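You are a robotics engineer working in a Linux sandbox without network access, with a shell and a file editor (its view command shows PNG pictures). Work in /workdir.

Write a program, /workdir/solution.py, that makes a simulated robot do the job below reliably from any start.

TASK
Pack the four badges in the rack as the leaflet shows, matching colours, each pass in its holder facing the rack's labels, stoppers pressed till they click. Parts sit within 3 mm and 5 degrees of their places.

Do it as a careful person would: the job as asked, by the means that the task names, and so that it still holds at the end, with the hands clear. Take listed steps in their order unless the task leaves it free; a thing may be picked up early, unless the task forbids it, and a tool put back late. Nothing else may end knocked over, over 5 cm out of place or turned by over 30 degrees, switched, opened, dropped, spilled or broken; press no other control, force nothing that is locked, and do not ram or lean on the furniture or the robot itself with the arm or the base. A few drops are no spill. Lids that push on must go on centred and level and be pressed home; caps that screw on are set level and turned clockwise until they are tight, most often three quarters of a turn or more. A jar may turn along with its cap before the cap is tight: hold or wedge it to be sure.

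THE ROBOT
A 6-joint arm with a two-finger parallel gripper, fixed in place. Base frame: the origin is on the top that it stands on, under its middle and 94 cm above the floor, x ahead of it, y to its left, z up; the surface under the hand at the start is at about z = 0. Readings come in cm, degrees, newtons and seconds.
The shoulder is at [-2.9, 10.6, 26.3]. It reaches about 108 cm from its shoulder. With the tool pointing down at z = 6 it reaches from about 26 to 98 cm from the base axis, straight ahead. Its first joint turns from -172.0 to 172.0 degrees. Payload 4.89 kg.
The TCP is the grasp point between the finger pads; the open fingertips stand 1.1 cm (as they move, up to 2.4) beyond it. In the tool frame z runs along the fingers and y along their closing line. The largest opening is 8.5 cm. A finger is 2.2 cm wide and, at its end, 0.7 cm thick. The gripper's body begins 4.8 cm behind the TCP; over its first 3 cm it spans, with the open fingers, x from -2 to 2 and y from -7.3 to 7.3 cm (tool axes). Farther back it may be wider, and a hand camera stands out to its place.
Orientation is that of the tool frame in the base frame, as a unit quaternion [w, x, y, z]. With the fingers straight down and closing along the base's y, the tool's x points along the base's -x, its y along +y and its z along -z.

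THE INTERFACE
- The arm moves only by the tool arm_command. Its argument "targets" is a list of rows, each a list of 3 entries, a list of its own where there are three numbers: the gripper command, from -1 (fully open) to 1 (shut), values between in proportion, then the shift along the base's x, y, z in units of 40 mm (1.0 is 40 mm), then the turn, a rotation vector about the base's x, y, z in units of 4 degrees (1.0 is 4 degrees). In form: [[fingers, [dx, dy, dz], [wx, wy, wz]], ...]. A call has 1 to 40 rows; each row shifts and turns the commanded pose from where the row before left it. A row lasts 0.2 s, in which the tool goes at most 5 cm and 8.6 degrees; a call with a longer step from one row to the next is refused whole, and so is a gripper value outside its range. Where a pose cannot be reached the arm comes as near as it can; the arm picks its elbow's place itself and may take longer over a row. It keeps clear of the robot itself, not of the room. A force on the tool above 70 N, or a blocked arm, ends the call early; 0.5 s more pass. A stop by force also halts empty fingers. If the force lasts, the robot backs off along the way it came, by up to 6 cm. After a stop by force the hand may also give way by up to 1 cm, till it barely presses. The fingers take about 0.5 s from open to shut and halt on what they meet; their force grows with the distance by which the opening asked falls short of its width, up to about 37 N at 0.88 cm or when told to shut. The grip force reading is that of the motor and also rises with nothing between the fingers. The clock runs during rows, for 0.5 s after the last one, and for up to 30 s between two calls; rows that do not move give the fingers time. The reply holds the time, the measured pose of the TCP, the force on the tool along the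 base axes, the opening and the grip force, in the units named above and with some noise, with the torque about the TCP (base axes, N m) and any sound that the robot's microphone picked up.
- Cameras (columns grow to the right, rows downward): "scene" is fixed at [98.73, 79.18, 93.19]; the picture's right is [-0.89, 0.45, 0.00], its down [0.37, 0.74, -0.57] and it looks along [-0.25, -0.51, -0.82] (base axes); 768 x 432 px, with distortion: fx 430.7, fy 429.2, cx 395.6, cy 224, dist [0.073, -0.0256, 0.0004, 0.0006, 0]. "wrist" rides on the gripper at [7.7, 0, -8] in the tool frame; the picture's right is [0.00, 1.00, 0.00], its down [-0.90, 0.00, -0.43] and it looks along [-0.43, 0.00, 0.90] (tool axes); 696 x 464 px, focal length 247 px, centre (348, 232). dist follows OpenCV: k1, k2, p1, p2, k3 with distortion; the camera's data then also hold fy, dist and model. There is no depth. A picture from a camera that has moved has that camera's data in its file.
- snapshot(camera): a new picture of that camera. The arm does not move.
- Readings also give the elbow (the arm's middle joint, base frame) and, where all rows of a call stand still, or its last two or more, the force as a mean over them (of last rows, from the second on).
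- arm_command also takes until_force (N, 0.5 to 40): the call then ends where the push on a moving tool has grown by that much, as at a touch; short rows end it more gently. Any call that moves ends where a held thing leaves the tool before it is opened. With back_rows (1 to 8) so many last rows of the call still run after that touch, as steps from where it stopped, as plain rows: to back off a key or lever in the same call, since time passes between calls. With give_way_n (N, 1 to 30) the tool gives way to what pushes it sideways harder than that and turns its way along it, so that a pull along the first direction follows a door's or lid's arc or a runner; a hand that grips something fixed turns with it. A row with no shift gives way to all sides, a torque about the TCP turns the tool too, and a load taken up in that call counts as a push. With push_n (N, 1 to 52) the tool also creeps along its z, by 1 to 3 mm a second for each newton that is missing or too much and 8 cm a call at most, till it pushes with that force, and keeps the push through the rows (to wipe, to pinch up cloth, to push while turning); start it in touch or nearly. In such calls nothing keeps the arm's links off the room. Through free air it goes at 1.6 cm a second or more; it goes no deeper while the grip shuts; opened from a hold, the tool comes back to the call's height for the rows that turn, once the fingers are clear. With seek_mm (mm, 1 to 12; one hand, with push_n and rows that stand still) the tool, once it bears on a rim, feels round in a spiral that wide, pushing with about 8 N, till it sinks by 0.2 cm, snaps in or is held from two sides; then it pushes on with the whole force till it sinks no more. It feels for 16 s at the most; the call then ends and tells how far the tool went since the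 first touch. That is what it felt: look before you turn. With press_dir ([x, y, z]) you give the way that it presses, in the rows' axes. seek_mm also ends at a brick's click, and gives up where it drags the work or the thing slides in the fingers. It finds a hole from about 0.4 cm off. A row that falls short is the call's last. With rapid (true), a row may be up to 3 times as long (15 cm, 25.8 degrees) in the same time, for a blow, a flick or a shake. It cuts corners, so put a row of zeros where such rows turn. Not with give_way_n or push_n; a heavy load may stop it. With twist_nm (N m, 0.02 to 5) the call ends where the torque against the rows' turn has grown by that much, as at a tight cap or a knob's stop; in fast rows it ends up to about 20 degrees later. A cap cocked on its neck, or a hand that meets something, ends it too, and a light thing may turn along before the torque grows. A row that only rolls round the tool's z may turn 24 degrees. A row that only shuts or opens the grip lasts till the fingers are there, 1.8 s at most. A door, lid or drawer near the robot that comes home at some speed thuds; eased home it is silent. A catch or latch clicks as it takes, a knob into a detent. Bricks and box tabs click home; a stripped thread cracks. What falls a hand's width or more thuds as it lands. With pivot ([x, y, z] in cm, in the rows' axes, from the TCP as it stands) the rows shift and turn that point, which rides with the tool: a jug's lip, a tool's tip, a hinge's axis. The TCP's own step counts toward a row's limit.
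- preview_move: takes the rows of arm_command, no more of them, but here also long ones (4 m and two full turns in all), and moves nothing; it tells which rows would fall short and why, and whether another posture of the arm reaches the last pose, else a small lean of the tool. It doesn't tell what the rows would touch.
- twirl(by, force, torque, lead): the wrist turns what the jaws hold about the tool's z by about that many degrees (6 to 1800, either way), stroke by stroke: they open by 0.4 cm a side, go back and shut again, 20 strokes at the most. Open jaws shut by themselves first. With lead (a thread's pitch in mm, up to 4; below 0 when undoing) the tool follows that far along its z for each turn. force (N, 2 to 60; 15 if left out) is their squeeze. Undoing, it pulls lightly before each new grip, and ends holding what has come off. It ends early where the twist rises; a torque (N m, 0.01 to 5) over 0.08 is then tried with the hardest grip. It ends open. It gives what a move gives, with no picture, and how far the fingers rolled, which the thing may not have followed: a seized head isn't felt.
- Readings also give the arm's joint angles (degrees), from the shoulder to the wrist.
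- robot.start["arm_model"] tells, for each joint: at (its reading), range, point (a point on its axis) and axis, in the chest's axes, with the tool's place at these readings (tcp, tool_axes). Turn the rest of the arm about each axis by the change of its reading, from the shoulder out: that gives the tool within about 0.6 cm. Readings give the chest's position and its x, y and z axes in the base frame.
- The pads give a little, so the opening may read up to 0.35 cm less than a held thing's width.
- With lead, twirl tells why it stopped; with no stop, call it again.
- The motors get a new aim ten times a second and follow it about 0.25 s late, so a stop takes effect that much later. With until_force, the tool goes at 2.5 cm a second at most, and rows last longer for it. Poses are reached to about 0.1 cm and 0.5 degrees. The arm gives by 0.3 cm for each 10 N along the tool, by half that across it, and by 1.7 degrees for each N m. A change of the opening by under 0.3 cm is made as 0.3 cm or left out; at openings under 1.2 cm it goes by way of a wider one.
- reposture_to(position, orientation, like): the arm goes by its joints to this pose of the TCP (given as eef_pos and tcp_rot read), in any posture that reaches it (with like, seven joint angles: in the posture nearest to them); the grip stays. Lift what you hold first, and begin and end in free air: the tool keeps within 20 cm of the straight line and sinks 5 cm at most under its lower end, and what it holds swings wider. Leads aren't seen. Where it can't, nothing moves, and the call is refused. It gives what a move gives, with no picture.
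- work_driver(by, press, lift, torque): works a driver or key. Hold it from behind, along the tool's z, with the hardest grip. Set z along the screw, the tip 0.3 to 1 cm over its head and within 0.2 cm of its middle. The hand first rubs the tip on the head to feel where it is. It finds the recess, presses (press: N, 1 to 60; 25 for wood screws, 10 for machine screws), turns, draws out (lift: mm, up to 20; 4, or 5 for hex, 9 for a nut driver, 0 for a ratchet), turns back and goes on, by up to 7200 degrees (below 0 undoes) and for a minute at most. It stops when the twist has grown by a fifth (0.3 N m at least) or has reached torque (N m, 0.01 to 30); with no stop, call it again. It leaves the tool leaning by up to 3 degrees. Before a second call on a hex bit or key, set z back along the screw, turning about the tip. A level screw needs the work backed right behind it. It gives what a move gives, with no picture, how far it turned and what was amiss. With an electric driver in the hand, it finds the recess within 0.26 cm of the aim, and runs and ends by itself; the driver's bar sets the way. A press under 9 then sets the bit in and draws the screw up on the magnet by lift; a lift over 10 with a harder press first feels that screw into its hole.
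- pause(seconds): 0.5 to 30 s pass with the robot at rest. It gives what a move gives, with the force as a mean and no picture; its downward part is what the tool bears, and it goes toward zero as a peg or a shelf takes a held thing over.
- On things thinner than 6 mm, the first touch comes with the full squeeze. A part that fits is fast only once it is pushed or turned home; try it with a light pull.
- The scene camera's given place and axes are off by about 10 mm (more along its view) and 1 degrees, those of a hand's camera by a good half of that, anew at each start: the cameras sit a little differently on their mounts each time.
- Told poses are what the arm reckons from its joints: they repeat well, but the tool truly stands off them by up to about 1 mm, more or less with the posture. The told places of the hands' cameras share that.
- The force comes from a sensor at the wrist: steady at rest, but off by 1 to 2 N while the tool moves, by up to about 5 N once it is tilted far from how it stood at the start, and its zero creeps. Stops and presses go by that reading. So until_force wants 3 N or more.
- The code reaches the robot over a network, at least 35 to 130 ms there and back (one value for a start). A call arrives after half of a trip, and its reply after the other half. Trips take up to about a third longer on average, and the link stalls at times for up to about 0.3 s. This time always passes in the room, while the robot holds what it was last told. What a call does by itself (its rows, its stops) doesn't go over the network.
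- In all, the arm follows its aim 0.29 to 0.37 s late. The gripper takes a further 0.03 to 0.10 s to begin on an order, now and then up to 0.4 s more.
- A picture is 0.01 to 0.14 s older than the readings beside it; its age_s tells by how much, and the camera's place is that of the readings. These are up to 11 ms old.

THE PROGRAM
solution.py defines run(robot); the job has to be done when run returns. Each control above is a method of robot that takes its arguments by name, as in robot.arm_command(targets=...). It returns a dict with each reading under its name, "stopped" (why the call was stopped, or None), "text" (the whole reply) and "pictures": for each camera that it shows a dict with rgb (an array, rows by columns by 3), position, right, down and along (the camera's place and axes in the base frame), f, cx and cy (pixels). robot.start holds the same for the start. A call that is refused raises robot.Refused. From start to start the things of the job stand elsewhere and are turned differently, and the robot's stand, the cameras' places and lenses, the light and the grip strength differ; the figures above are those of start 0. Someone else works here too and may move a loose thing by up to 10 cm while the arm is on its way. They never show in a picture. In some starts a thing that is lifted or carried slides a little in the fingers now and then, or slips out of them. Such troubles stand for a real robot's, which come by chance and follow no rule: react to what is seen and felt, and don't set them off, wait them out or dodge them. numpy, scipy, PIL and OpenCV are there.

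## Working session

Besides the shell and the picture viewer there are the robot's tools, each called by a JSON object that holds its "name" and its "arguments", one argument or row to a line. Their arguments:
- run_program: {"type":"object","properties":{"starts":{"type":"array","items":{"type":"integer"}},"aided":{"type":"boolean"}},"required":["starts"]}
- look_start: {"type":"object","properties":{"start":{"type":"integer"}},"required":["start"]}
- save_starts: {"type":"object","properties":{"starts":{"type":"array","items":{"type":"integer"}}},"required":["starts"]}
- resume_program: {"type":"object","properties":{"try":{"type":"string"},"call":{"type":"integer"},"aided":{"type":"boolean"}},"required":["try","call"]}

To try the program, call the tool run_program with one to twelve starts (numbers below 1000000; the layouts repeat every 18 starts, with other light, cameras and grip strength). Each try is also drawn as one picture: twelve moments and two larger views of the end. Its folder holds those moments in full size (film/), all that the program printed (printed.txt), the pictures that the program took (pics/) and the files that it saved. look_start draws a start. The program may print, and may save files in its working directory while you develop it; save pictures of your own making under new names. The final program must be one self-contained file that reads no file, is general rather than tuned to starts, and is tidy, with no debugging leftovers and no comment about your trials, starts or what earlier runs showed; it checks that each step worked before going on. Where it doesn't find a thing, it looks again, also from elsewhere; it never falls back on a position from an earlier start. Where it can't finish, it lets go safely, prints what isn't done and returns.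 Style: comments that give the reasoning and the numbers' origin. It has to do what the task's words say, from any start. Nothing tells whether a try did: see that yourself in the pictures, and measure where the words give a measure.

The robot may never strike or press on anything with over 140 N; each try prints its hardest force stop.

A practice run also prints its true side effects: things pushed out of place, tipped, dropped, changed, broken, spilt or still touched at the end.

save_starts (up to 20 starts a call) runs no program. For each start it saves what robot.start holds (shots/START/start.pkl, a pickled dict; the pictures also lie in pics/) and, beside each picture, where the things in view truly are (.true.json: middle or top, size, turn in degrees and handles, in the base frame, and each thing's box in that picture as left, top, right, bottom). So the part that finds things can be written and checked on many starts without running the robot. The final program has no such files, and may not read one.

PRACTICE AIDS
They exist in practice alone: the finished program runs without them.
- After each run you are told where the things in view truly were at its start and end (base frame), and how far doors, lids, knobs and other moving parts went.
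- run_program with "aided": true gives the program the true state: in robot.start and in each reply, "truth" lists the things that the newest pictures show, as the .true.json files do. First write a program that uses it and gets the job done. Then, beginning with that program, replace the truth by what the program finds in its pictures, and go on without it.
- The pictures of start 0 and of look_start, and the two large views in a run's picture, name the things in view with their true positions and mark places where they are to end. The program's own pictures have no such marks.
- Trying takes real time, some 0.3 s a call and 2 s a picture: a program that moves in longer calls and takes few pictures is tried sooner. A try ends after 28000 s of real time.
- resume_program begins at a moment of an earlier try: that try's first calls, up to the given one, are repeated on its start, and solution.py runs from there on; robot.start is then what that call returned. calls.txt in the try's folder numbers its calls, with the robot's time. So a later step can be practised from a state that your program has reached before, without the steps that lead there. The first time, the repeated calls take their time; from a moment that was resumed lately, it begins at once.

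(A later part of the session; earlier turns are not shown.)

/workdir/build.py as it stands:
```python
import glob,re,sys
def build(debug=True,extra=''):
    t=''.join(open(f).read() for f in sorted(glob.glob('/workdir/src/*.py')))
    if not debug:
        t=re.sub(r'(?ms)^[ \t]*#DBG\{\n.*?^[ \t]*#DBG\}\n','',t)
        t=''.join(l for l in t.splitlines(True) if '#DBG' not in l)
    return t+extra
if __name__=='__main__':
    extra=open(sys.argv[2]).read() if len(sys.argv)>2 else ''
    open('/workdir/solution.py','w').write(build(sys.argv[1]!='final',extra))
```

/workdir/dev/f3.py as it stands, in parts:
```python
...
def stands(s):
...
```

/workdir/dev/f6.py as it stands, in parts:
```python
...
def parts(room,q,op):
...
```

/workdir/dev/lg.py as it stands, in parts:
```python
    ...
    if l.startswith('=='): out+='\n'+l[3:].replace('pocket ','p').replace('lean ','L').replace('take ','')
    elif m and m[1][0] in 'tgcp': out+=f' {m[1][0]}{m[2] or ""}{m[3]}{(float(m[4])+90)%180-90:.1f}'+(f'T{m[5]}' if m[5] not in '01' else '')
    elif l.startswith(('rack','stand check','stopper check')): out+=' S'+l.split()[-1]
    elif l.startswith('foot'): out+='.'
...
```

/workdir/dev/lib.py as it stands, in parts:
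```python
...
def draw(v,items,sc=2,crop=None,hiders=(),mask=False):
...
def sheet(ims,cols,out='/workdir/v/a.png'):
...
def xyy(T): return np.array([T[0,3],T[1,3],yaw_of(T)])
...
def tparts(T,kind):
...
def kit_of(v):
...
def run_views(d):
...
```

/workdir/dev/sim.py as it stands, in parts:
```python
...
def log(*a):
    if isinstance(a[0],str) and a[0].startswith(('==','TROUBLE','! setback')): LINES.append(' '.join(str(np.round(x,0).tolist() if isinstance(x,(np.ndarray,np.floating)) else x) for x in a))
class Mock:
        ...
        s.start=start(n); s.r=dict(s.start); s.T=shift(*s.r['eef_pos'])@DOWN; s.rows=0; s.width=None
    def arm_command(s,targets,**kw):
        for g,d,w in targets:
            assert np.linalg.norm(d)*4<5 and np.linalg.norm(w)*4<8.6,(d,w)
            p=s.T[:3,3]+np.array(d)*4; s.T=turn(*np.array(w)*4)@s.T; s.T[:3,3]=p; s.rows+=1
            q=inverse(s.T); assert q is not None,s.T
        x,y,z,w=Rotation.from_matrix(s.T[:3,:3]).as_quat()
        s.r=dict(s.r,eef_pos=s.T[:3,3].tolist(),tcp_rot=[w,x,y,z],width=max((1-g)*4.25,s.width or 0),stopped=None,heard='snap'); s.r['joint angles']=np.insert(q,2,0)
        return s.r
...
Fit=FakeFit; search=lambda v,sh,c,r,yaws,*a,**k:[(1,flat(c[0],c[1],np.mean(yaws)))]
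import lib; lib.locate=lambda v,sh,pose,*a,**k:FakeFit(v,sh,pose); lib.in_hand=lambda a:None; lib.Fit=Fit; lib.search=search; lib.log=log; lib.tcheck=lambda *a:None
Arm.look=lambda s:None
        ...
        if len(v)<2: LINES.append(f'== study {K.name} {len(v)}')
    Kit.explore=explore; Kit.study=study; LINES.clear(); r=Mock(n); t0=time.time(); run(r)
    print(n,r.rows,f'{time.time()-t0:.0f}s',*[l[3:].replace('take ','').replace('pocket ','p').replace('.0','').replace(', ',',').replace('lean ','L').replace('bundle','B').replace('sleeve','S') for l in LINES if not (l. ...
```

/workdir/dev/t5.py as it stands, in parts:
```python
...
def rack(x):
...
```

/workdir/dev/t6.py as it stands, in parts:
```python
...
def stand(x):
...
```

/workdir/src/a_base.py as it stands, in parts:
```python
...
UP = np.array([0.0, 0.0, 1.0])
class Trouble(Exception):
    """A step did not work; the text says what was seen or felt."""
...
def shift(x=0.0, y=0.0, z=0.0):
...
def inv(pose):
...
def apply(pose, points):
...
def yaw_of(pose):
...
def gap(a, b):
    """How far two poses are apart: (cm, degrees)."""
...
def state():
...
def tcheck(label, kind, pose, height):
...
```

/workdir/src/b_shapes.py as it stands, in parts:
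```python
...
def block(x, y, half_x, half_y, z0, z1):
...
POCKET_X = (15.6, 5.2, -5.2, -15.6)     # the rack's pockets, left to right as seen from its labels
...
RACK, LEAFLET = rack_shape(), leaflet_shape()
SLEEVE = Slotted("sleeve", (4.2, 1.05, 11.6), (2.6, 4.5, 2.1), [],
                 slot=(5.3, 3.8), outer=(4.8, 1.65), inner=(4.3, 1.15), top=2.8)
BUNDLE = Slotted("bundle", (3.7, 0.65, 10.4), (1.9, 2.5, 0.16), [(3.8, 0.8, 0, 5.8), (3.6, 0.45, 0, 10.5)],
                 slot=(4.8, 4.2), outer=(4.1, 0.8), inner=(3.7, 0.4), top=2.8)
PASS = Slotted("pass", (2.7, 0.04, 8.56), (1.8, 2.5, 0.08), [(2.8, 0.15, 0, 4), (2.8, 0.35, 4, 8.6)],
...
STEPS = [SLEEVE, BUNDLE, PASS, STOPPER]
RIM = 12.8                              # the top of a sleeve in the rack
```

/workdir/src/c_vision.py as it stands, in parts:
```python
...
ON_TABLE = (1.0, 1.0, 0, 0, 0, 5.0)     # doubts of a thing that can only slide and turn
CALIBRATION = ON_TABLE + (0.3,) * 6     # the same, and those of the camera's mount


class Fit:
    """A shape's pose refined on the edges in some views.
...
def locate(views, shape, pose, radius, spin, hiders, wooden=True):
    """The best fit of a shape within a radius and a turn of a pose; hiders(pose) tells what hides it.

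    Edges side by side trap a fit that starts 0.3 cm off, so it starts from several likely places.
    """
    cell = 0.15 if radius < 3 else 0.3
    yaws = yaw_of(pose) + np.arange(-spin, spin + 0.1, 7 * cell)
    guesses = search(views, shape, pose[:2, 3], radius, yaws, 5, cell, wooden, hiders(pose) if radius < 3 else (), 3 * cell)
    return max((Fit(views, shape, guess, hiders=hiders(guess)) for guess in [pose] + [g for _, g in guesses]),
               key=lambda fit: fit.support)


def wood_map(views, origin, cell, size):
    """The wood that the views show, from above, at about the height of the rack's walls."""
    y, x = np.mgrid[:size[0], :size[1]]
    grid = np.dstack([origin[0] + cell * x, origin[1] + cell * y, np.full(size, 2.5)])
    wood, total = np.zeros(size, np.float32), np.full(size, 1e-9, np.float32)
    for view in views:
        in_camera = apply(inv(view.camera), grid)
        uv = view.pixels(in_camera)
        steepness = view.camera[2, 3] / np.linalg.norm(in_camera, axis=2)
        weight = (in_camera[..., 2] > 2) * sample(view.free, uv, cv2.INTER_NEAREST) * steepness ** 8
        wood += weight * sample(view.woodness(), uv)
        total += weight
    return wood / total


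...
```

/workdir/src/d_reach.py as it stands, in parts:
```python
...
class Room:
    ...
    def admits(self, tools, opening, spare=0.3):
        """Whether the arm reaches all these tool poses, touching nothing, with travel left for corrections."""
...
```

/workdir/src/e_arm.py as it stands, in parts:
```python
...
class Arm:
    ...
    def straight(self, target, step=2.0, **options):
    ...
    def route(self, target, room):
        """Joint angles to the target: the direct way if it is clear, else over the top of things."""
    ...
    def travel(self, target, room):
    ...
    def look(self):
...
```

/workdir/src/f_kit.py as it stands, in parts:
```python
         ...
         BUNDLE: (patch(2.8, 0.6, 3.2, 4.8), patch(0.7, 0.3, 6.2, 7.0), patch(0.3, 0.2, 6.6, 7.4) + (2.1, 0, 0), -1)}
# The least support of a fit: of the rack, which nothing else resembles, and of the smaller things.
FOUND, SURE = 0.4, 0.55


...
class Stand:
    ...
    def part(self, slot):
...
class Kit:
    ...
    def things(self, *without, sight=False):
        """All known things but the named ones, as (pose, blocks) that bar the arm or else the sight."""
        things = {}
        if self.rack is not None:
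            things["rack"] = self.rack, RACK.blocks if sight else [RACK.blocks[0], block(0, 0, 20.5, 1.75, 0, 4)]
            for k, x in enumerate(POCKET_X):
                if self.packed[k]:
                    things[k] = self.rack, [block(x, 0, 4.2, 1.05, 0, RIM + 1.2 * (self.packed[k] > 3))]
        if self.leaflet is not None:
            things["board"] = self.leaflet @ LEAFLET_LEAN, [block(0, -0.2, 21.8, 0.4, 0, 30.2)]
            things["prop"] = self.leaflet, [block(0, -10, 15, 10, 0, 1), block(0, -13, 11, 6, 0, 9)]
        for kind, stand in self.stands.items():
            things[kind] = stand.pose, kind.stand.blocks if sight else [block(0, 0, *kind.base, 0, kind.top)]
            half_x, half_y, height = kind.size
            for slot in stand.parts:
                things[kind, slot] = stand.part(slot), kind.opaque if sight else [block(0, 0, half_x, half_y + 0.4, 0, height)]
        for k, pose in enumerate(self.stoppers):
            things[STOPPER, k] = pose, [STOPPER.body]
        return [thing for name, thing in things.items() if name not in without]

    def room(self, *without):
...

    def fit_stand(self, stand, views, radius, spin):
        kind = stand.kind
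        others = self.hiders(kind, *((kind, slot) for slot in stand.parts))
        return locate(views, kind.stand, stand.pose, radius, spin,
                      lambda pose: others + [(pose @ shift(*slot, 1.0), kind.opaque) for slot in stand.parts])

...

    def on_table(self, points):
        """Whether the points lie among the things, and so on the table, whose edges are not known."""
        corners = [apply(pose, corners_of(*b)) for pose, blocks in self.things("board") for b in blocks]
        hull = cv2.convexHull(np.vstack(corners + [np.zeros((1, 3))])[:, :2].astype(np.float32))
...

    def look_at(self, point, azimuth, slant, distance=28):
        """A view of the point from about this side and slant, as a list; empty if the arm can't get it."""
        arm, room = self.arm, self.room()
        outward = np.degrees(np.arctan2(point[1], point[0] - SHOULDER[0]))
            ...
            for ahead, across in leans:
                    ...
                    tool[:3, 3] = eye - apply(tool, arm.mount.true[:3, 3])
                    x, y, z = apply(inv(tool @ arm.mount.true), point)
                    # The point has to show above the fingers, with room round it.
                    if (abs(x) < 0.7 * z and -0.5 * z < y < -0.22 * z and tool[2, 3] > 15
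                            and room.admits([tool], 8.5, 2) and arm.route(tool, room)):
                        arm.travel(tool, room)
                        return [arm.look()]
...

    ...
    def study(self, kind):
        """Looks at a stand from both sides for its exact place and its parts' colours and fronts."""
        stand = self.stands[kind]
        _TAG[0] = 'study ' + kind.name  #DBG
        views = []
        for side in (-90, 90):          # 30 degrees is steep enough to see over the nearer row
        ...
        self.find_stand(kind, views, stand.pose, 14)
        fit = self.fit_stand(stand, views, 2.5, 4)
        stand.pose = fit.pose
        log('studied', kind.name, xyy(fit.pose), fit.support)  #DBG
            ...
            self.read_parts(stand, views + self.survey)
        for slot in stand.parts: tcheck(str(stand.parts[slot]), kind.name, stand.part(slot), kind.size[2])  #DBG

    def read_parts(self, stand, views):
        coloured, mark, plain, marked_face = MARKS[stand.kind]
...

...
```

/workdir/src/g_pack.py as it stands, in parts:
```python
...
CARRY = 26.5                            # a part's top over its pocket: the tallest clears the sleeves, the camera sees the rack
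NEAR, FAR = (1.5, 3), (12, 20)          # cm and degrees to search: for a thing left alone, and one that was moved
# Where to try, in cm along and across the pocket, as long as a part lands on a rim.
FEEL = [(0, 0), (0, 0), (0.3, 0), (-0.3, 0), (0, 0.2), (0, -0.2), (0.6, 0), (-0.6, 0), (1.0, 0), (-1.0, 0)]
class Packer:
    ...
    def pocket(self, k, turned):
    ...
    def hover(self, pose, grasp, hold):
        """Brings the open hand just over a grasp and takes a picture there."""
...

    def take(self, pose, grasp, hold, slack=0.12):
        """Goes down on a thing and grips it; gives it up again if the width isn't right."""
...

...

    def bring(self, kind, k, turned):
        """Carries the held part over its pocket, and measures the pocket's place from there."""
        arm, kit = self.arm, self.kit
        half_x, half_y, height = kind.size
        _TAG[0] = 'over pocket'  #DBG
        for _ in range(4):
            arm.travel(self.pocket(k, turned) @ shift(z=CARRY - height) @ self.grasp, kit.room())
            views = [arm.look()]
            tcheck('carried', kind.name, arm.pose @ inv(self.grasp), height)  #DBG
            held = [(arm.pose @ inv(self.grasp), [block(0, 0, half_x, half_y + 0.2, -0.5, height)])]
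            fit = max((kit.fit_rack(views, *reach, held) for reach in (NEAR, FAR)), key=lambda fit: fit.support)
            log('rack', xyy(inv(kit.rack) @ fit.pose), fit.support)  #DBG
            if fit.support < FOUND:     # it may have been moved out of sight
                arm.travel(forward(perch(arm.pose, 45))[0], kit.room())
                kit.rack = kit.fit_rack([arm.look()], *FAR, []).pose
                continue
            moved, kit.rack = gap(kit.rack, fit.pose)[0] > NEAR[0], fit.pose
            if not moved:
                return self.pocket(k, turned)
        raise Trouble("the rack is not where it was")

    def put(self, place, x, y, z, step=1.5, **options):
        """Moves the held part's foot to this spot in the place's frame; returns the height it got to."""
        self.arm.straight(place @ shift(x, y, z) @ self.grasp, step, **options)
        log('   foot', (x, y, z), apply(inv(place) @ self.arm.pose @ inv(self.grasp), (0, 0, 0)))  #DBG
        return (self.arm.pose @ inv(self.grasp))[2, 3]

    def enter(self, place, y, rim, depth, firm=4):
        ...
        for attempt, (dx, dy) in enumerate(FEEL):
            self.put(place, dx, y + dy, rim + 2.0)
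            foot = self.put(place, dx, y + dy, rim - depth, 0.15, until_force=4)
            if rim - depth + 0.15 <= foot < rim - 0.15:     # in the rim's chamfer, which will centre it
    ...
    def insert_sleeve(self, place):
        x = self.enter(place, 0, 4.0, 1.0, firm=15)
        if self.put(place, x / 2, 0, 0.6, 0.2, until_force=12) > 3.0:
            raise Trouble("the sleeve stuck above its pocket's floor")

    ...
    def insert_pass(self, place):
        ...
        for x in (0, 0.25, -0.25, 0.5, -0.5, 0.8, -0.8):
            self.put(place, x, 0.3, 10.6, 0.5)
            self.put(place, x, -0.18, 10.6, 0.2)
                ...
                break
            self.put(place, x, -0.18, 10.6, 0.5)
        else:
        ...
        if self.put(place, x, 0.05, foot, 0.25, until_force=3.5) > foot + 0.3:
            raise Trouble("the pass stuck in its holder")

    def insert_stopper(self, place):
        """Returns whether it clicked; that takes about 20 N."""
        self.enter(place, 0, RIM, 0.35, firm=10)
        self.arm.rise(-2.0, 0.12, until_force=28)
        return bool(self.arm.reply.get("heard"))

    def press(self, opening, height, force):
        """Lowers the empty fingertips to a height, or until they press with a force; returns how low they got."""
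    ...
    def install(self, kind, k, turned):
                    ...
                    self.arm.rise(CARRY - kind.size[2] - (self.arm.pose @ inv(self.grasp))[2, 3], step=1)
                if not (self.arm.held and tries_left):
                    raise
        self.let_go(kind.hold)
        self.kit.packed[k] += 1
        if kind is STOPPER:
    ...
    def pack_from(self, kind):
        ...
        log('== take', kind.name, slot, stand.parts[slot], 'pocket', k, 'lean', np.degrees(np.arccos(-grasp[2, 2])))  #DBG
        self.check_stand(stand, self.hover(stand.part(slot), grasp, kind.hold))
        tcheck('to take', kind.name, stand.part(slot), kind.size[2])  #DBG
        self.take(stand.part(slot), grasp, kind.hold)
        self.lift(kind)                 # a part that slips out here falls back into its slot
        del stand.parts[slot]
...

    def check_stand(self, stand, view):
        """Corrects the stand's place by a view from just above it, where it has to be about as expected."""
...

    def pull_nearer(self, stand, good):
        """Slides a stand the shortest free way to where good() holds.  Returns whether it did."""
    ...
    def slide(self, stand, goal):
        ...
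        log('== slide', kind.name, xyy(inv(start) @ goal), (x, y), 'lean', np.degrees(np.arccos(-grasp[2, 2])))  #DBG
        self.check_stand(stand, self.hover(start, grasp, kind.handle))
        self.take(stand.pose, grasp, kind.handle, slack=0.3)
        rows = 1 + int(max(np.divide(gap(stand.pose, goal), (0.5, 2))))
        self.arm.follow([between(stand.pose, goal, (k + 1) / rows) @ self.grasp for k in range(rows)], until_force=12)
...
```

```bash
cd /workdir; python - <<'E'
p='src/b_shapes.py'; t=open(p).read()
t=t.replace("inner=(3.7, 0.4)","inner=(3.57, 0.28)")
open(p,'w').write(t)

p='src/c_vision.py'; t=open(p).read()
t=t.replace('''def wood_map(''','''def confirm(view, shape, pose, hiders, wooden=True):
    """The pose, slightly corrected, if one close view bears it out; None if that view leaves a doubt."""
    fit = Fit([view], shape, pose, (0.08, 0.08, 0, 0, 0, 0.5), hiders=hiders(pose))
    # From close up few edges show, and a false fit may gain up to 0.2 on the true one.
    rival = max(locate([view], shape, pose, *reach, hiders, wooden).support for reach in (NEAR, FAR))
    log('check', xyy(inv(pose) @ fit.pose), round(rival, 2), round(fit.support, 2))  #DBG
    return fit.pose if fit.support > max(FOUND, rival - 0.22) else None


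def wood_map(''')
t=t.replace('''CALIBRATION = ON_TABLE + (0.3,) * 6     # the same, and those of the camera's mount
''','''CALIBRATION = ON_TABLE + (0.3,) * 6     # the same, and those of the camera's mount
NEAR, FAR = (1.5, 3), (12, 24)          # cm and degrees to search: for a thing left alone, and one that was moved
FOUND, SURE = 0.4, 0.55                 # the least support of a fit: where a thing is expected, and anywhere
''')
open(p,'w').write(t)

p='src/f_kit.py'; t=open(p).read()
t=t.replace("# The least support of a fit: of the rack, which nothing else resembles, and of the smaller things.\nFOUND, SURE = 0.4, 0.55\n","")
old=t[t.index("    def fit_stand("):t.index("    def on_table(")]
new='''    def stand_hiders(self, stand):
        """What would hide a stand at a pose: the other things, and the parts that move with it."""
        kind = stand.kind
        others = self.hiders(kind, *((kind, slot) for slot in stand.parts))
        return lambda pose: others + [(pose @ shift(*slot, 1.0), kind.opaque) for slot in stand.parts]

    def rack_hiders(self, held):
        others = self.hiders("rack", *range(4)) + held
        return lambda pose: others + [(pose, [self.badge(k) for k in range(4) if self.packed[k]])]

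    def badge(self, k):
        return block(POCKET_X[k], 0, *SLEEVE.size[:2], 0, RIM + 1.2 * (self.packed[k] > 3))

'''
t=t.replace(old,new)
t=t.replace('''            for k, x in enumerate(POCKET_X):
                if self.packed[k]:
                    things[k] = self.rack, [block(x, 0, 4.2, 1.05, 0, RIM + 1.2 * (self.packed[k] > 3))]
''','''            things.update({k: (self.rack, [self.badge(k)]) for k in range(4) if self.packed[k]})
''')
t=t.replace("        fit = self.fit_stand(stand, views, 2.5, 4)\n","        fit = locate(views, kind.stand, stand.pose, 2.5, 4, self.stand_hiders(stand))\n")
t=t.replace('''    def read_parts(''','''    def study_rack(self, k):
        """Looks at the rack from its long sides, where all its cross edges show; returns how far it has moved."""
        _TAG[0] = 'study rack'  #DBG
        views = []
        for side in (-90, 90):
            views += self.look_at(apply(self.rack, (POCKET_X[k] / 2, 0, 2)), yaw_of(self.rack) + side, 12, 40)
        hiders = self.rack_hiders([])
        fit = locate(views, RACK, locate(views, RACK, self.rack, *FAR, hiders).pose, *NEAR, hiders)
        log('! studied rack', xyy(inv(self.rack) @ fit.pose), fit.support, len(views))  #DBG
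        if fit.support < FOUND:
            raise Trouble("the rack was not found again")
        moved, self.rack = gap(self.rack, fit.pose)[0], fit.pose
        return moved

    def read_parts(''')
open(p,'w').write(t)

p='src/g_pack.py'; t=open(p).read()
t=t.replace("NEAR, FAR = (1.5, 3), (12, 20)          # cm and degrees to search: for a thing left alone, and one that was moved\n","")
old=t[t.index("    def bring("):t.index("    def put(")]
new='''    def bring(self, kind, k, turned):
        """Carries the held part over its pocket, and sees that the rack is still there."""
        arm, kit = self.arm, self.kit
        half_x, half_y, height = kind.size
        moved = np.inf
        for _ in range(4):
            arm.travel(self.pocket(k, turned) @ shift(z=CARRY - height) @ self.grasp, kit.room())
            if moved < 1:
                return self.pocket(k, turned)
            held = [(arm.pose @ inv(self.grasp), [block(0, 0, half_x, half_y + 0.2, -0.5, height)])]
            _TAG[0] = 'over pocket'  #DBG
            seen = confirm(arm.look(), RACK, kit.rack, kit.rack_hiders(held))
            tcheck('carried', kind.name, arm.pose @ inv(self.grasp), height)  #DBG
            if seen is not None:
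                kit.rack = seen
                return self.pocket(k, turned)
            moved = kit.study_rack(k)
        raise Trouble("the rack does not stay in its place")

'''
t=t.replace(old,new)
old=t[t.index("    def check_stand("):t.index("    def pull_nearer(")]
new='''    def take_at(self, stand, where, grasp, hold, slack):
        """Takes a part of a stand, at a pose in the stand's frame, having seen that the stand is still there."""
        view = self.hover(stand.pose @ where, grasp, hold)
        seen = confirm(view, stand.kind.stand, stand.pose, self.kit.stand_hiders(stand))
        if seen is not None:
            stand.pose = seen
        elif self.kit.study(stand.kind) > 1:
            raise Trouble(f"the stand of the {stand.kind.name}s has been moved")
        else:
            self.hover(stand.pose @ where, grasp, hold)
        if hold is stand.kind.hold: tcheck('to take', stand.kind.name, stand.pose @ where, stand.kind.size[2])  #DBG
        self.take(stand.pose @ where, grasp, hold, slack)

'''
t=t.replace(old,new)
t=t.replace('''        self.check_stand(stand, self.hover(stand.part(slot), grasp, kind.hold))
        tcheck('to take', kind.name, stand.part(slot), kind.size[2])  #DBG
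        self.take(stand.part(slot), grasp, kind.hold)
''','''        self.take_at(stand, inv(stand.pose) @ stand.part(slot), grasp, kind.hold, 0.12)
''')
t=t.replace('''        self.check_stand(stand, self.hover(start, grasp, kind.handle))
        self.take(stand.pose, grasp, kind.handle, slack=0.3)
''','''        self.take_at(stand, np.eye(4), grasp, kind.handle, 0.3)
''')
t=t.replace("def take(self, pose, grasp, hold, slack=0.12):","def take(self, pose, grasp, hold, slack):")
t=t.replace('''        if self.put(place, x / 2, 0, 0.6, 0.2, until_force=12) > 3.0:
            raise Trouble("the sleeve stuck above its pocket's floor")''','''        if not 0.9 < self.put(place, x / 2, 0, 0.4, 0.2, until_force=12) < 3.0:
            raise Trouble("the sleeve did not come down on its pocket's floor")''')
t=t.replace('''            raise Trouble("the pass stuck in its holder")
''','''            raise Trouble("the pass stuck in its holder")
        #DBG{
        def show(x):
            log('! wig', x, self.arm.reply['wrist_force'], *[apply(inv(place), min(tparts(k), key=lambda t: np.linalg.norm(t[1][:3, 3] - place[:3, 3] - 7 * UP))[0]['centre']) for k in ('sleeve', 'bundle', 'pass')])
        show(x)
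        for x in (0.2, 0.4, 0, -0.2, -0.4, 0):
            self.put(place, x, 0.05, foot, 0.1, until_force=3); show(x)
        #DBG}
''')
open(p,'w').write(t)

p='src/f_kit.py'; t=open(p).read()
t=t.replace('''exact place and its parts' colours and fronts."""''','''exact place and its parts' colours and fronts.

        Returns how far it stands from where it was thought to be.
        """''')
t=t.replace('''        for slot in stand.parts: tcheck(str(stand.parts[slot]), kind.name, stand.part(slot), kind.size[2])  #DBG
''','''        for slot in stand.parts: tcheck(str(stand.parts[slot]), kind.name, stand.part(slot), kind.size[2])  #DBG
        return gap(before, stand.pose)[0]
''')
open(p,'w').write(t)
p='dev/lg.py'; t=open(p).read(); t=t.replace("('rack','stand check','stopper check')","('check','stopper check')").replace("out+=' S'+l.split()[-1]","out+=' S'+l.split()[-1][:3]").replace('{m[2] or ""}','{"!" if m[2]==" True" else ""}'); open(p,'w').write(t)
p='dev/sim.py'; t=open(p).read(); t=t.replace("import lib; lib.locate","import lib; lib.confirm=lambda v,sh,pose,*a,**k:pose; lib.locate").replace("    def arm_command(s,targets,**kw):\n","    def arm_command(s,targets,**kw):\n        if kw.get('until_force')==12 and len(targets)>8 and targets[0][1][2]<-0.03 and s.width: targets=targets[:-5]\n"); open(p,'w').write(t)
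E
cd dev; python sim.py 7 2>&1 | cut -c1-300 | tail -4; cat > s8.py <<'E'
from lib import *
import os; os.chdir('/tmp')
import lib
L=[]
lib.log=lambda *a:L.append(a)
for run in ('023_start7','022_start0'):
    V=run_views(run); R=V[16].state['rack']; print(run)
    for n,v in enumerate(V):
        k=kit_of(v) if v.state else None
        if v.tag=='over pocket' and v.tool[2,3]<35:
            k.rack=R; kind=STEPS[min(k.packed)]
            held=[(v.tool@inv(v.state['grasp']),[block(0,0,kind.size[0],kind.size[1]+.2,-.5,kind.size[2])])]
            r=confirm(v,RACK,R,k.rack_hiders(held)); print('R',n,'' if r is not None else 'NO',*L[-1][2:],end=' | ')
        if v.tag=='hover' and min(v.state['packed'])<3:
            kind=STEPS[min(k.packed)]; s=k.stands[kind]
            r=confirm(v,kind.stand,s.pose,k.stand_hiders(s)); print(kind.name[0],n,'' if r is not None else 'NO',*L[-1][2:],end=' | ')
E
python s8.py
```

```text
  File "sol", line 1304, in install
  File "sol", line 1273, in insert_pass
  File "sol", line 1272, in show
TypeError: tparts() missing 1 required positional argument: 'kind'
023_start7
s 17  0.79 0.8 | R 19  0.81 0.78 | s 21  0.85 0.84 | R 23  0.8 0.79 | s 25  0.94 0.93 | R 27  0.79 0.77 | s 29  0.87 0.87 | s 30  0.84 0.84 | R 32  0.7 0.67 | b 34 NO 0.0 0.0 | b 37  0.99 0.92 | R 39  0.72 0.72 | b 41  0.79 0.64 | R 43  0.79 0.76 | b 45 NO 0.89 0.35 | R 47  0.73 0.72 | b 49  0.93 0.93 | R 51 NO 0.17 0.17 | R 53 NO 0.2 0.17 | R 55 NO 0.39 0.0 | R 57 NO 0.17 0.0 | 022_start0
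s 17  0.76 0.74 | R 19  0.85 0.85 | s 21  0.8 0.8 | R 23  0.77 0.76 | s 25  0.81 0.8 | R 27  0.75 0.75 | R 28  0.77 0.78 | R 29  0.76 0.76 | s 31  0.91 0.83 | R 33  0.77 0.77 | b 37  0.79 0.71 | R 39  0.73 0.72 | b 41  0.74 0.61 | b 44  0.68 0.68 | R 46  0.78 0.78 | b 48  0.94 0.94 | R 50  0.72 0.72 | b 52  0.99 0.99 | R 54  0.96 1.0 | p 58  0.7 0.7 | R 60  0.73 0.72 | p 62  0.88 0.88 | R 64  0.64 0.64 | p 66  0.81 0.8 | R 68  0.64 0.64 | p 70  0.93 0.85 | R 72  0.64 0.65 | R 76  0.74 0.74 | R 80  0.73 0.73 | R 84  0.62 0.56 | 
```

```bash
cd /workdir; python build.py dbg; python -c "import solution"
```

```text
(no output)
```

{"name": "run_program", "arguments": {
  "starts": [7],
  "aided": true
}}

```text
start 7: the program ran to its end; ended at 463 s after 228 calls; force stops 0; side effects: pack sleeve is still touched; picture: runs/026_start7/film.png
truly, at the start (base frame, cm): clear badge sleeve middle [100.0, 10.1, 6.8], turned 121.0 degrees; orange lanyard bundle middle [52.5, 66.6, 6.2], turned 130.0 degrees; visitor pass middle [47.7, 46.7, 5.3], turned 149.0 degrees; clear badge sleeve middle [94.5, 19.2, 6.8], turned 121.0 degrees; black lanyard bundle middle [59.0, 71.9, 6.2], turned 130.0 degrees; staff pass middle [44.6, 41.5, 5.3], turned 149.0 degrees; clear badge sleeve middle [93.5, 6.2, 6.8], turned 121.0 degrees; blue lanyard bundle middle [46.4, 74.0, 6.2], turned 130.0 degrees; contractor pass middle [54.2, 42.8, 5.3], turned 149.0 degrees; clear badge sleeve middle [88.0, 15.3, 6.8], turned 121.0 degrees; green lanyard bundle middle [52.8, 79.3, 6.2], turned 130.0 degrees; press pass middle [51.3, 37.9, 5.3], turned 149.0 degrees; sleeve stopper middle [67.7, 22.2, 0.9], turned 81.0 degrees; sleeve stopper middle [63.7,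 31.2, 0.9], turned -84.0 degrees; sleeve stopper middle [78.9, 22.5, 0.9], turned -120.0 degrees; sleeve stopper middle [98.4, 42.3, 0.9], turned 50.0 degrees
truly, at the end (base frame, cm): clear badge sleeve middle [71.5, 49.0, 29.5], turned 135.0 degrees; orange lanyard bundle middle [52.5, 66.6, 6.2], turned 130.0 degrees; visitor pass middle [47.7, 46.7, 5.3], turned 149.0 degrees; clear badge sleeve middle [70.6, 49.8, 7.0], turned 135.0 degrees; black lanyard bundle middle [59.0, 71.9, 6.2], turned 130.0 degrees; staff pass middle [44.6, 41.5, 5.3], turned 149.0 degrees; clear badge sleeve middle [78.0, 42.4, 7.0], turned 135.0 degrees; blue lanyard bundle middle [46.4, 74.0, 6.2], turned 130.0 degrees; contractor pass middle [54.2, 42.8, 5.3], turned 149.0 degrees; clear badge sleeve middle [85.3, 35.0, 7.0], turned 135.0 degrees; green lanyard bundle middle [52.8, 79.3, 6.2], turned 130.0 degrees; press pass middle [51.3, 37.9, 5.3], turned 149.0 degrees; sleeve stopper middle [67.7, 22.2, 0.9], turned 81.0 degrees; sleeve stopper middle [63.7, 31.2, 0.9], turned -84.0 degrees; sleeve stopper middle [78.9, 22.5, 0.9], turned -120.0 degrees; sleeve stopper middle [98.4, 42.3, 0.9], turned 50.0 degrees
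Not done: the part would not go in
```

```bash
cd /workdir; python dev/lg.py 026 | cut -c1-300; grep -v " lag " runs/026_start7/log.txt | awk '/== take sleeve/{c++} c==4' | tail -n +10 | cut -c1-150 | sed 's/, /,/g' | head -24
```

```text
# 026_start7

labels [.14,1.56] [[.75,-1.51,-1.18],[.19,-.46,-1.85],[-.43,.46,-.99],[-.59,-.77,-1.18]]
low calibration [74.27,46.12,-44.98] .84 [7.29,-.07,-7.18]
studied sleeve [94.0,12.78,120.96] .78
sleeve (5.3,3.8) (None,0) p0 L.0 S.82 t[-.04,.07,0]0.0 g[-.04,.06,0]0.0 S.8 c[-.1,.08,.04]0.1... p[-.07,.06,0]0.0
sleeve (-5.3,3.8) (None,0) p1 L.0 S.87 t[-.09,.04,0]0.0 g[-.09,.04,0]-0.1 S.82 c[-.07,.01,.01]0.2... p[-.07,0,0]0.1
sleeve (5.3,-3.8) (None,0) p2 L15.0 S.82 t[-.11,.11,0]0.0 g[-.16,.03,0]-0.2 S.78 c[-.19,.05,.01]0.1.... p[-.14,-.01,0]0.0
slide sleeve [.77,1.85,15.0] (-5.3,3.8) L.0 S.79
! slid [-.03,-.02,-.13] None
sleeve (-5.3,-3.8) (None,0) p3 L20.0 S.81 t[-.21,.09,0]0.2 g[-.13,.13,0]-0.7 S.0 c[-.16,.07,-.03]-0.1
! studied rack [10.38,.09,.43] .84 2 S.67 c[-.23,.03,-.02]-0.4
! hand 245.7 21.0 [-.29,.02,3.69] tilt 1 [12.7,24.3] w 2.17.
! hand 247.4 20.0 [-.26,.04,3.95] tilt 0 [12.8,24.4] w 2.24 stopped in row 5: the force on the tool changed by as much as was asked; the commanded pose now lies on the row's line,as far along as the tool got...
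! gauge 4.86..................
! insert the part would not go in S.61 c[-.33,.04,8.74]-0.2....
! gauge .06..................
! insert the part would not go in S.62 c[-.32,-.01,8.8]0.3....
! gauge .05..................
! insert the part would not go in
! setback the part would not go in
! truth []
TROUBLE the part would not go in
! truth []
look 31 gripped sleeve [97.85,12.21,12.63]
TRUE gripped clear badge sleeve off [-0.13,0.13,-0.0] yaw 179.3 tilt 0 [1.0,12.6]
  cmd 11  228.7 [97.91,12.21,26.28] F [0.5,0.1,-2.0] [-0.09,0.0,-0.03] w 2.09 28.7  
  cmd 20  233.5 [62.66,57.73,26.57] F [0.7,-0.2,-1.6] [-0.03,0.05,-0.01] w 2.09 29.1  
look 32 over pocket [62.61,57.72,26.56]
check [-0.02,-0.01,-0.03] 0.71 0.0
TRUE carried clear badge sleeve off [-0.16,0.07,-0.03] yaw 179.9 tilt 0 [14.9,26.5]
  cmd 5  236.2 [57.26,50.5,33.87] F [0.4,0.3,-0.4] [-0.03,0.08,-0.01] w 2.09 28.7  
look 33 study rack [57.21,50.53,33.9]
  cmd 8  238.8 [67.37,57.48,33.89] F [-0.1,-0.7,0.5] [0.1,-0.01,0.01] w 2.09 28.9  
look 34 study rack [67.33,57.46,33.91]
! studied rack [10.38,0.09,0.43] 0.84 2
  cmd 9  242.8 [69.96,50.39,26.56] F [0.7,0.3,-1.6] [-0.1,0.06,-0.03] w 2.09 28.2  
look 35 over pocket [69.91,50.4,26.55]
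check [-0.03,-0.07,-0.32] 0.75 0.6700000166893005
TRUE carried clear badge sleeve off [-0.23,0.03,-0.02] yaw 179.6 tilt 0 [14.9,26.5]
  cmd 7  245.7 [70.02,50.61,20.65] F [-2.8,-2.6,52.7] [-0.17,0.97,-0.09] w 2.17 28.7  
! hand 245.7 21.0 [-0.29,0.02,3.69] tilt 1 [12.7,24.3] w 2.17  
   foot (0,0,6.0) [0.12,-0.2,9.01]
  cmd 22 {'until_force': 4} 247.4 [70.06,50.58,20.5] F [-0.3,1.2,3.5] [0.12,0.08,-0.01] w 2.24 28.4 stopped in row 5: touch 
! hand 247.4 20.0 [-0.26,0.04,3.95] tilt 0 [12.8,24.4] w 2.24 stopped in row 5: the force on the tool changed by as much as was asked; the commande
   foot (0,0,3.0) [0.16,-0.3,8.85]
  cmd 2  248.5 [69.97,50.45,21.56] F [0.7,-0.3,-1.8] [-0.04,0.03,-0.02] w 2.24 28.3  
  cmd 4  250.0 [69.56,50.07,20.42] F [0.3,-0.5,49.7] [0.22,0.61,-0.01] w 2.24 28.8  
```

```bash
cd /workdir/dev; cat > s9.py <<'E'
from lib import *
import os; os.chdir('/tmp')
V=run_views('026_start7'); k=kit_of(V[33]); H=k.rack_hiders([])
for P in (k.rack,k.rack@shift(10.4)):
    f=Fit(V[33:35],RACK,P,hiders=H(P)); print(f.support,sum(len(m.points) for m in f.matches))
sheet([draw(V[n],[(RACK,k.rack)],1,None,H(k.rack)) for n in (33,34)],2)
E
python s9.py
```

```text
0.7639469383037196 541
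0.7990552819293478 435
```

View /workdir/v/a.png

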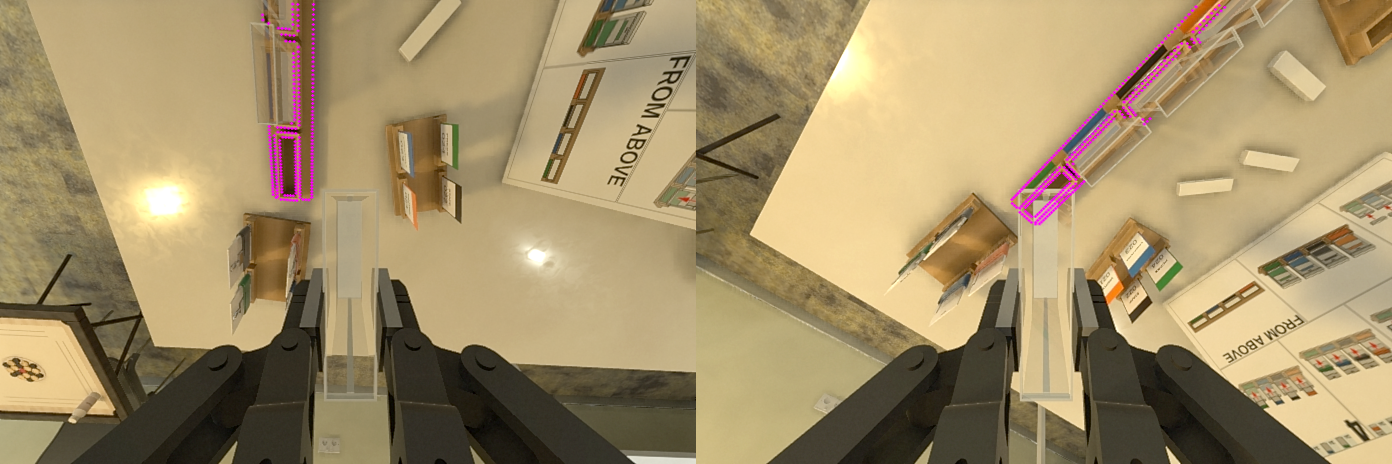

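```bash
cd /workdir; python - <<'E'
p='src/c_vision.py'; t=open(p).read()
t=t.replace('''    return max((Fit(views, shape, guess, hiders=hiders(guess)) for guess in [pose] + [g for _, g in guesses]),
               key=lambda fit: fit.support)''','''    fits = [Fit(views, shape, guess, hiders=hiders(guess)) for guess in [pose] + [g for _, g in guesses]]
    # A rack that is one pocket off fits as well as the true one, but it explains fewer edges.
    return max(fits, key=lambda fit: fit.support * sum(len(match.points) for match in fit.matches))''')
open(p,'w').write(t)

p='src/f_kit.py'; t=open(p).read()
t=t.replace('''    def look_at(self, point, azimuth, slant, distance=28):
        """A view of the point from about this side and slant, as a list; empty if the arm can't get it."""
''','''    def look_at(self, point, azimuth, slant, distance=28, span=(0, 0, 0)):
        """A view of the point from about this side and slant, as a list; empty if the arm can't get it.

        It also takes in the places that lie span to either side of the point.
        """
''')
t=t.replace('''                    x, y, z = apply(inv(tool @ arm.mount.true), point)
                    # The point has to show above the fingers, with room round it.
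                    if (abs(x) < 0.7 * z and -0.5 * z < y < -0.22 * z and tool[2, 3] > 15
                            and room.admits([tool], 8.5, 2) and arm.route(tool, room)):
''','''                    x, y, z = apply(inv(tool @ arm.mount.true), point + np.outer((0, -1, 1), span)).T
                    # The point has to show above the fingers, with room round it.
                    if (abs(x[0]) < 0.7 * z[0] and -0.5 * z[0] < y[0] < -0.22 * z[0] and tool[2, 3] > 15
                            and (abs(x) < 1.3 * z).all() and (abs(y + 0.35 * z) < 0.4 * z).all()
                            and room.admits([tool], 8.5, 2) and arm.route(tool, room)):
''')
old=t[t.index("    def study_rack("):t.index("    def read_parts(")]
new='''    def study_rack(self):
        """Looks at the whole rack from both sides.  Returns how far it stands from where it was thought to be."""
        _TAG[0] = 'study rack'  #DBG
        views = []
        for side in (-90, 90):
            views += self.look_at(self.rack[:3, 3], yaw_of(self.rack) + side, 12, 42, span=32 * self.rack[:3, 0])
        hiders = self.rack_hiders([])
        fit = locate(views, RACK, locate(views, RACK, self.rack, *FAR, hiders).pose, *NEAR, hiders)
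        log('! studied rack', xyy(inv(self.rack) @ fit.pose), fit.support, len(views))  #DBG
        if fit.support < FOUND:
            raise Trouble("the rack was not found again")
        moved, self.rack = gap(self.rack, fit.pose)[0], fit.pose
        return moved

'''
t=t.replace(old,new)
open(p,'w').write(t)

p='src/g_pack.py'; t=open(p).read()
t=t.replace("moved = kit.study_rack(k)","moved = kit.study_rack()")
t=t.replace('''    def put(self, place, x, y, z, step=1.5, **options):
        """Moves the held part's foot to this spot in the place's frame; returns the height it got to."""
        self.arm.straight(place @ shift(x, y, z) @ self.grasp, step, **options)
''','''    def put(self, place, x, y, z, step=0.5, force=6):
        """Moves the held part's foot to a spot in the place's frame, or to a touch; returns the height it got to."""
        self.arm.straight(place @ shift(x, y, z) @ self.grasp, step, until_force=force)
''')
import re
t=re.sub(r"(self\.put\([^\n]*?)until_force=",r"\1force=",t)
t=t.replace('''            self.put(place, dx, y + dy, rim + 2.0)
''','''            if self.put(place, dx, y + dy, rim + 2.0) > rim + 2.5:
                raise Trouble("something is in the way over the pocket")
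''')
t=t.replace("self.put(place, x, 0.3, 10.6, 0.5)","self.put(place, x, 0.3, 10.6)").replace("self.put(place, x, -0.18, 10.6, 0.5)","self.put(place, x, -0.18, 10.6)")
t=t.replace('''                if not (self.arm.held and tries_left):
                    raise
''','''                if not (self.arm.held and tries_left):
                    raise
                self.kit.study_rack()
''')
open(p,'w').write(t)
p='dev/sim.py'; t=open(p).read()
t=t.replace("Kit.explore=explore;","Kit.explore=explore; lib.tparts=lambda *a:(tparts(*a) if len(a)>1 else [(dict(centre=(0,0,0)),np.eye(4))]);")
t=t.replace("import lib; lib.confirm=lambda v,sh,pose,*a,**k:pose;","import lib; tparts=lib.tparts; lib.confirm=lambda v,sh,pose,*a,**k:(None if sh is RACK and len(LINES)<3 else pose);").replace("('==','TROUBLE','! setback')","('==','TROUBLE','! setback','! studied')")
open(p,'w').write(t)
E
cd dev; python sim.py 2>&1 | cut -c1-110
```

```text
Still running in the background as job /tmp/bash_jobs.1000/3f8617c6ff95 (pid 5630).
```

```bash
cat /tmp/bash_jobs.1000/3f8617c6ff95/stdout; ps aux | grep sim.py | head -3; kill -- -$(cat /tmp/bash_jobs.1000/3f8617c6ff95/pid); tail -5 /tmp/dry/log.txt | cut -c1-200
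```

```text
agent     5655  0.0  0.0   4320  2672 ?        S    07:07   0:00 grep sim.py
  cmd 10  0.0 [79.85488064636533, -4.20565745738843, 29.431837619078948] F [0.0, 0.0, 0.0] [0.0, 0.0, 0.0] w 8.5 0.1  
  cmd 27  0.0 [69.04511935363468, -4.394342542611572, 29.431837619078948] F [0.0, 0.0, 0.0] [0.0, 0.0, 0.0] w 8.5 0.1  
== take sleeve (-5.3, -3.8) (None, 0) pocket 3 lean 0.0
  cmd 2  0.0 [69.04511935363468, -4.394342542611572, 29.431837619078948] F [0.0, 0.0, 0.0] [0.0, 0.0, 0.0] w 4.5 0.1  
  cmd 15  0.0 [70.55808100428811, 0.9328736398671973, 18.012203135099533] F [0.0, 0.0, 0.0] [0.0, 0.0, 0.0] w 4.5 0.1  
```

```bash
cd /workdir/dev; sed -i '2a import faulthandler; faulthandler.dump_traceback_later(240,exit=True)' sim.py; for n in 0 1 2; do timeout 60 python sim.py $n 2>&1 | cut -c1-400 | tail -8; done
```

```text
0|2649|3s|tudied rack [0,0,0] 1 2|B (-4.8,4.2) ('green',0) p3 L20|stopper [70,19,-149] p3 L5
1|2801|5s|tudied rack [0,0,-0] 1 2|study B 1|B (4.8,-4.2) ('orange',0) p0 L10|B (-4.8,-4.2) ('blue',0) p2 L25|slide B [-1,-4,-60] (-4.8,-4.2) L15|B (-4.8,4.2) ('green',0) p3 L20|slide B [-3,3,60] (-4.8,-4.2) L15|stopper [77,17,65] p3 L10
2|2765|4s|study S 1|tudied rack [0,0,0] 1 2|S (5.3,-3.8) (None,0) p1 L15|slide S [-1,-2,45] (-5.3,-3.8) L0|S (5.3,3.8) (None,0) p3 L20|slide S [2,1,-45] (-5.3,-3.8) L0
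```

```bash
cd /workdir/dev; sed -i 's/dump_traceback_later(240/dump_traceback_later(25/' sim.py; for n in $(seq 3 17); do python sim.py $n 2>&1 | cut -c1-100 | head -7; done; cd ..; python build.py dbg
```

```text
3|2804|3s|tudied rack [0,0,0] 1 2|fetch stopper [83,-67,1] to [63,-36,91] [-5,1,-30] L40 -1
4|2665|3s|tudied rack [0,0,-0] 1 2|B (-4.8,4.2) ('green',0) p3 L10|B (-4.8,-4.2) ('blue',0) p2 L10
Timeout (0:00:25)!
Thread 0x00007f5eea8d6780 (most recent call first):
  File "sol", line 676 in distance
  File "sol", line 687 in clearance
  File "sol", line 696 in <genexpr>
  File "sol", line 696 in admits
6|2651|4s|tudied rack [0,0,-0] 1 2|B (4.8,4.2) ('black',0) p1 L5|B (-4.8,4.2) ('green',0) p3 L20
7|2930|4s|tudied rack [0,0,-0] 1 2|S (-5.3,3.8) (None,0) p2 L15|slide S [-1,-2,15] (-5.3,-3.8) L0|S 
8|2657|2s|tudied rack [0,0,0] 1 2|B (-4.8,4.2) ('green',0) p3 L10
9|2819|5s|tudied rack [0,0,0] 1 2|study B 1|B (4.8,-4.2) ('orange',0) p0 L35|slide B [-3,-12,-45] (4
10|2658|2s|tudied rack [0,0,0] 1 2|B (-4.8,-4.2) ('blue',0) p2 L10|B (-4.8,4.2) ('green',0) p3 L15
11|2700|3s|tudied rack [0,0,-0] 1 2|B (-4.8,-4.2) ('blue',0) p2 L10|B (-4.8,4.2) ('green',0) p3 L15
12|2739|3s|tudied rack [0,0,0] 1 2|B (-4.8,4.2) ('green',0) p3 L20|stopper [22,12,-149] p1 L25
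13|2814|5s|tudied rack [0,0,-0] 1 2|S (-5.3,3.8) (None,0) p3 L20|B (4.8,-4.2) ('orange',0) p0 L10|B 
14|2801|5s|tudied rack [0,0,0] 1 2|fetch stopper [102,20,-11] to [67,22,124] [-5,-1,30] L35 0
15|2662|3s|tudied rack [0,0,-0] 1 2|B (-4.8,4.2) ('green',0) p3 L10
16|2764|4s|tudied rack [0,0,-0] 1 2|study B 1|B (-4.8,-4.2) ('blue',0) p2 L20|B (4.8,4.2) ('black',0
17|2802|4s|tudied rack [0,0,0] 1 2|study B 1|slide B [0,-2,-30] (4.8,-4.2) L0|B (4.8,4.2) ('black',0
```

```bash
cd /workdir/dev; cat > /tmp/p.py <<'E'
import re
t=open('sim.py').read().replace("LINES.append(' '.join(","print(*[np.round(x,1) if isinstance(x,np.ndarray) else x for x in a],flush=True); LINES.append(' '.join(")
exec(t)
E
python /tmp/p.py 5 2>&1 | cut -c1-130 | grep -v "site-packag\|nix/store" | head -30; python top.py 5 >/dev/null 2>&1; head -20 top.py
```

```text
Traceback (most recent call last):
  File "/tmp/p.py", line 3, in <module>
    exec(t)
    ~~~~^^^
  File "<string>", line 2, in <module>
ModuleNotFoundError: No module named 'lib'
from lib import *
C=pickle.load(open('/workdir/dev/cal2.pkl','rb'))
ims=[]
for n in map(int,sys.argv[1:]):
    im=np.full((600,420,3),255,np.uint8)
    px=lambda p:np.round(np.c_[(p[:,0]+15)*3.3,(90-p[:,1])*3.3]).astype(np.int32)
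    def rect(T,a,b,c): cv2.polylines(im,[px(apply(T,[(-a,-b,0),(a,-b,0),(a,b,0),(-a,b,0)]))],True,c,1,cv2.LINE_AA)
    _,rack,leaf=C[n]; rect(rack,21.2,3.2,(0,0,200)); rect(rack@shift(0,2.5),20,.3,(0,0,200)); rect(leaf@shift(0,-8),21,8,(0,150,0)); rect(shift(0,-4),15,18,(0,0,0))
    for K,c in zip(STEPS,((200,0,0),(200,0,200),(0,150,200))):
        T=tstand(n,K.name); rect(T,*K.base,c)
        for sl in K.slots: rect(T@shift(*sl),K.size[0],K.size[1],c)
    for p in tparts(truth(n),'stopper'): rect(p,4.2,1.05,(90,90,90))
    for r in (80,90): cv2.circle(im,tuple(px(np.array([[6,0]]))[0].tolist()),int(r*3.3),(200,200,200),1)
    cv2.putText(im,str(n),(5,20),0,0.7,(0,0,0),2); ims.append(im)
sheet(ims,4)
```

```bash
cd /workdir/dev; PYTHONPATH=. python /tmp/p.py 5 2>&1 | cut -c1-130 | grep -v "site-packag\|nix/store" | head -24; python top.py 5 3 7 14
```

```text
Traceback (most recent call last):
  File "/tmp/p.py", line 3, in <module>
    exec(t)
    ~~~~^^^
  File "<string>", line 2, in <module>
  File "/workdir/dev/lib.py", line 4, in <module>
    exec(compile(build.build(),'sol','exec'))
    ~~~~^^^^^^^^^^^^^^^^^^^^^^^^^^^^^^^^^^^^^
  File "sol", line 11, in <module>
    def draw(v,items,sc=2,crop=None,hiders=(),mask=False):
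    ^^^^^^^^^^
ModuleNotFoundError: No module named 'cv2'
```

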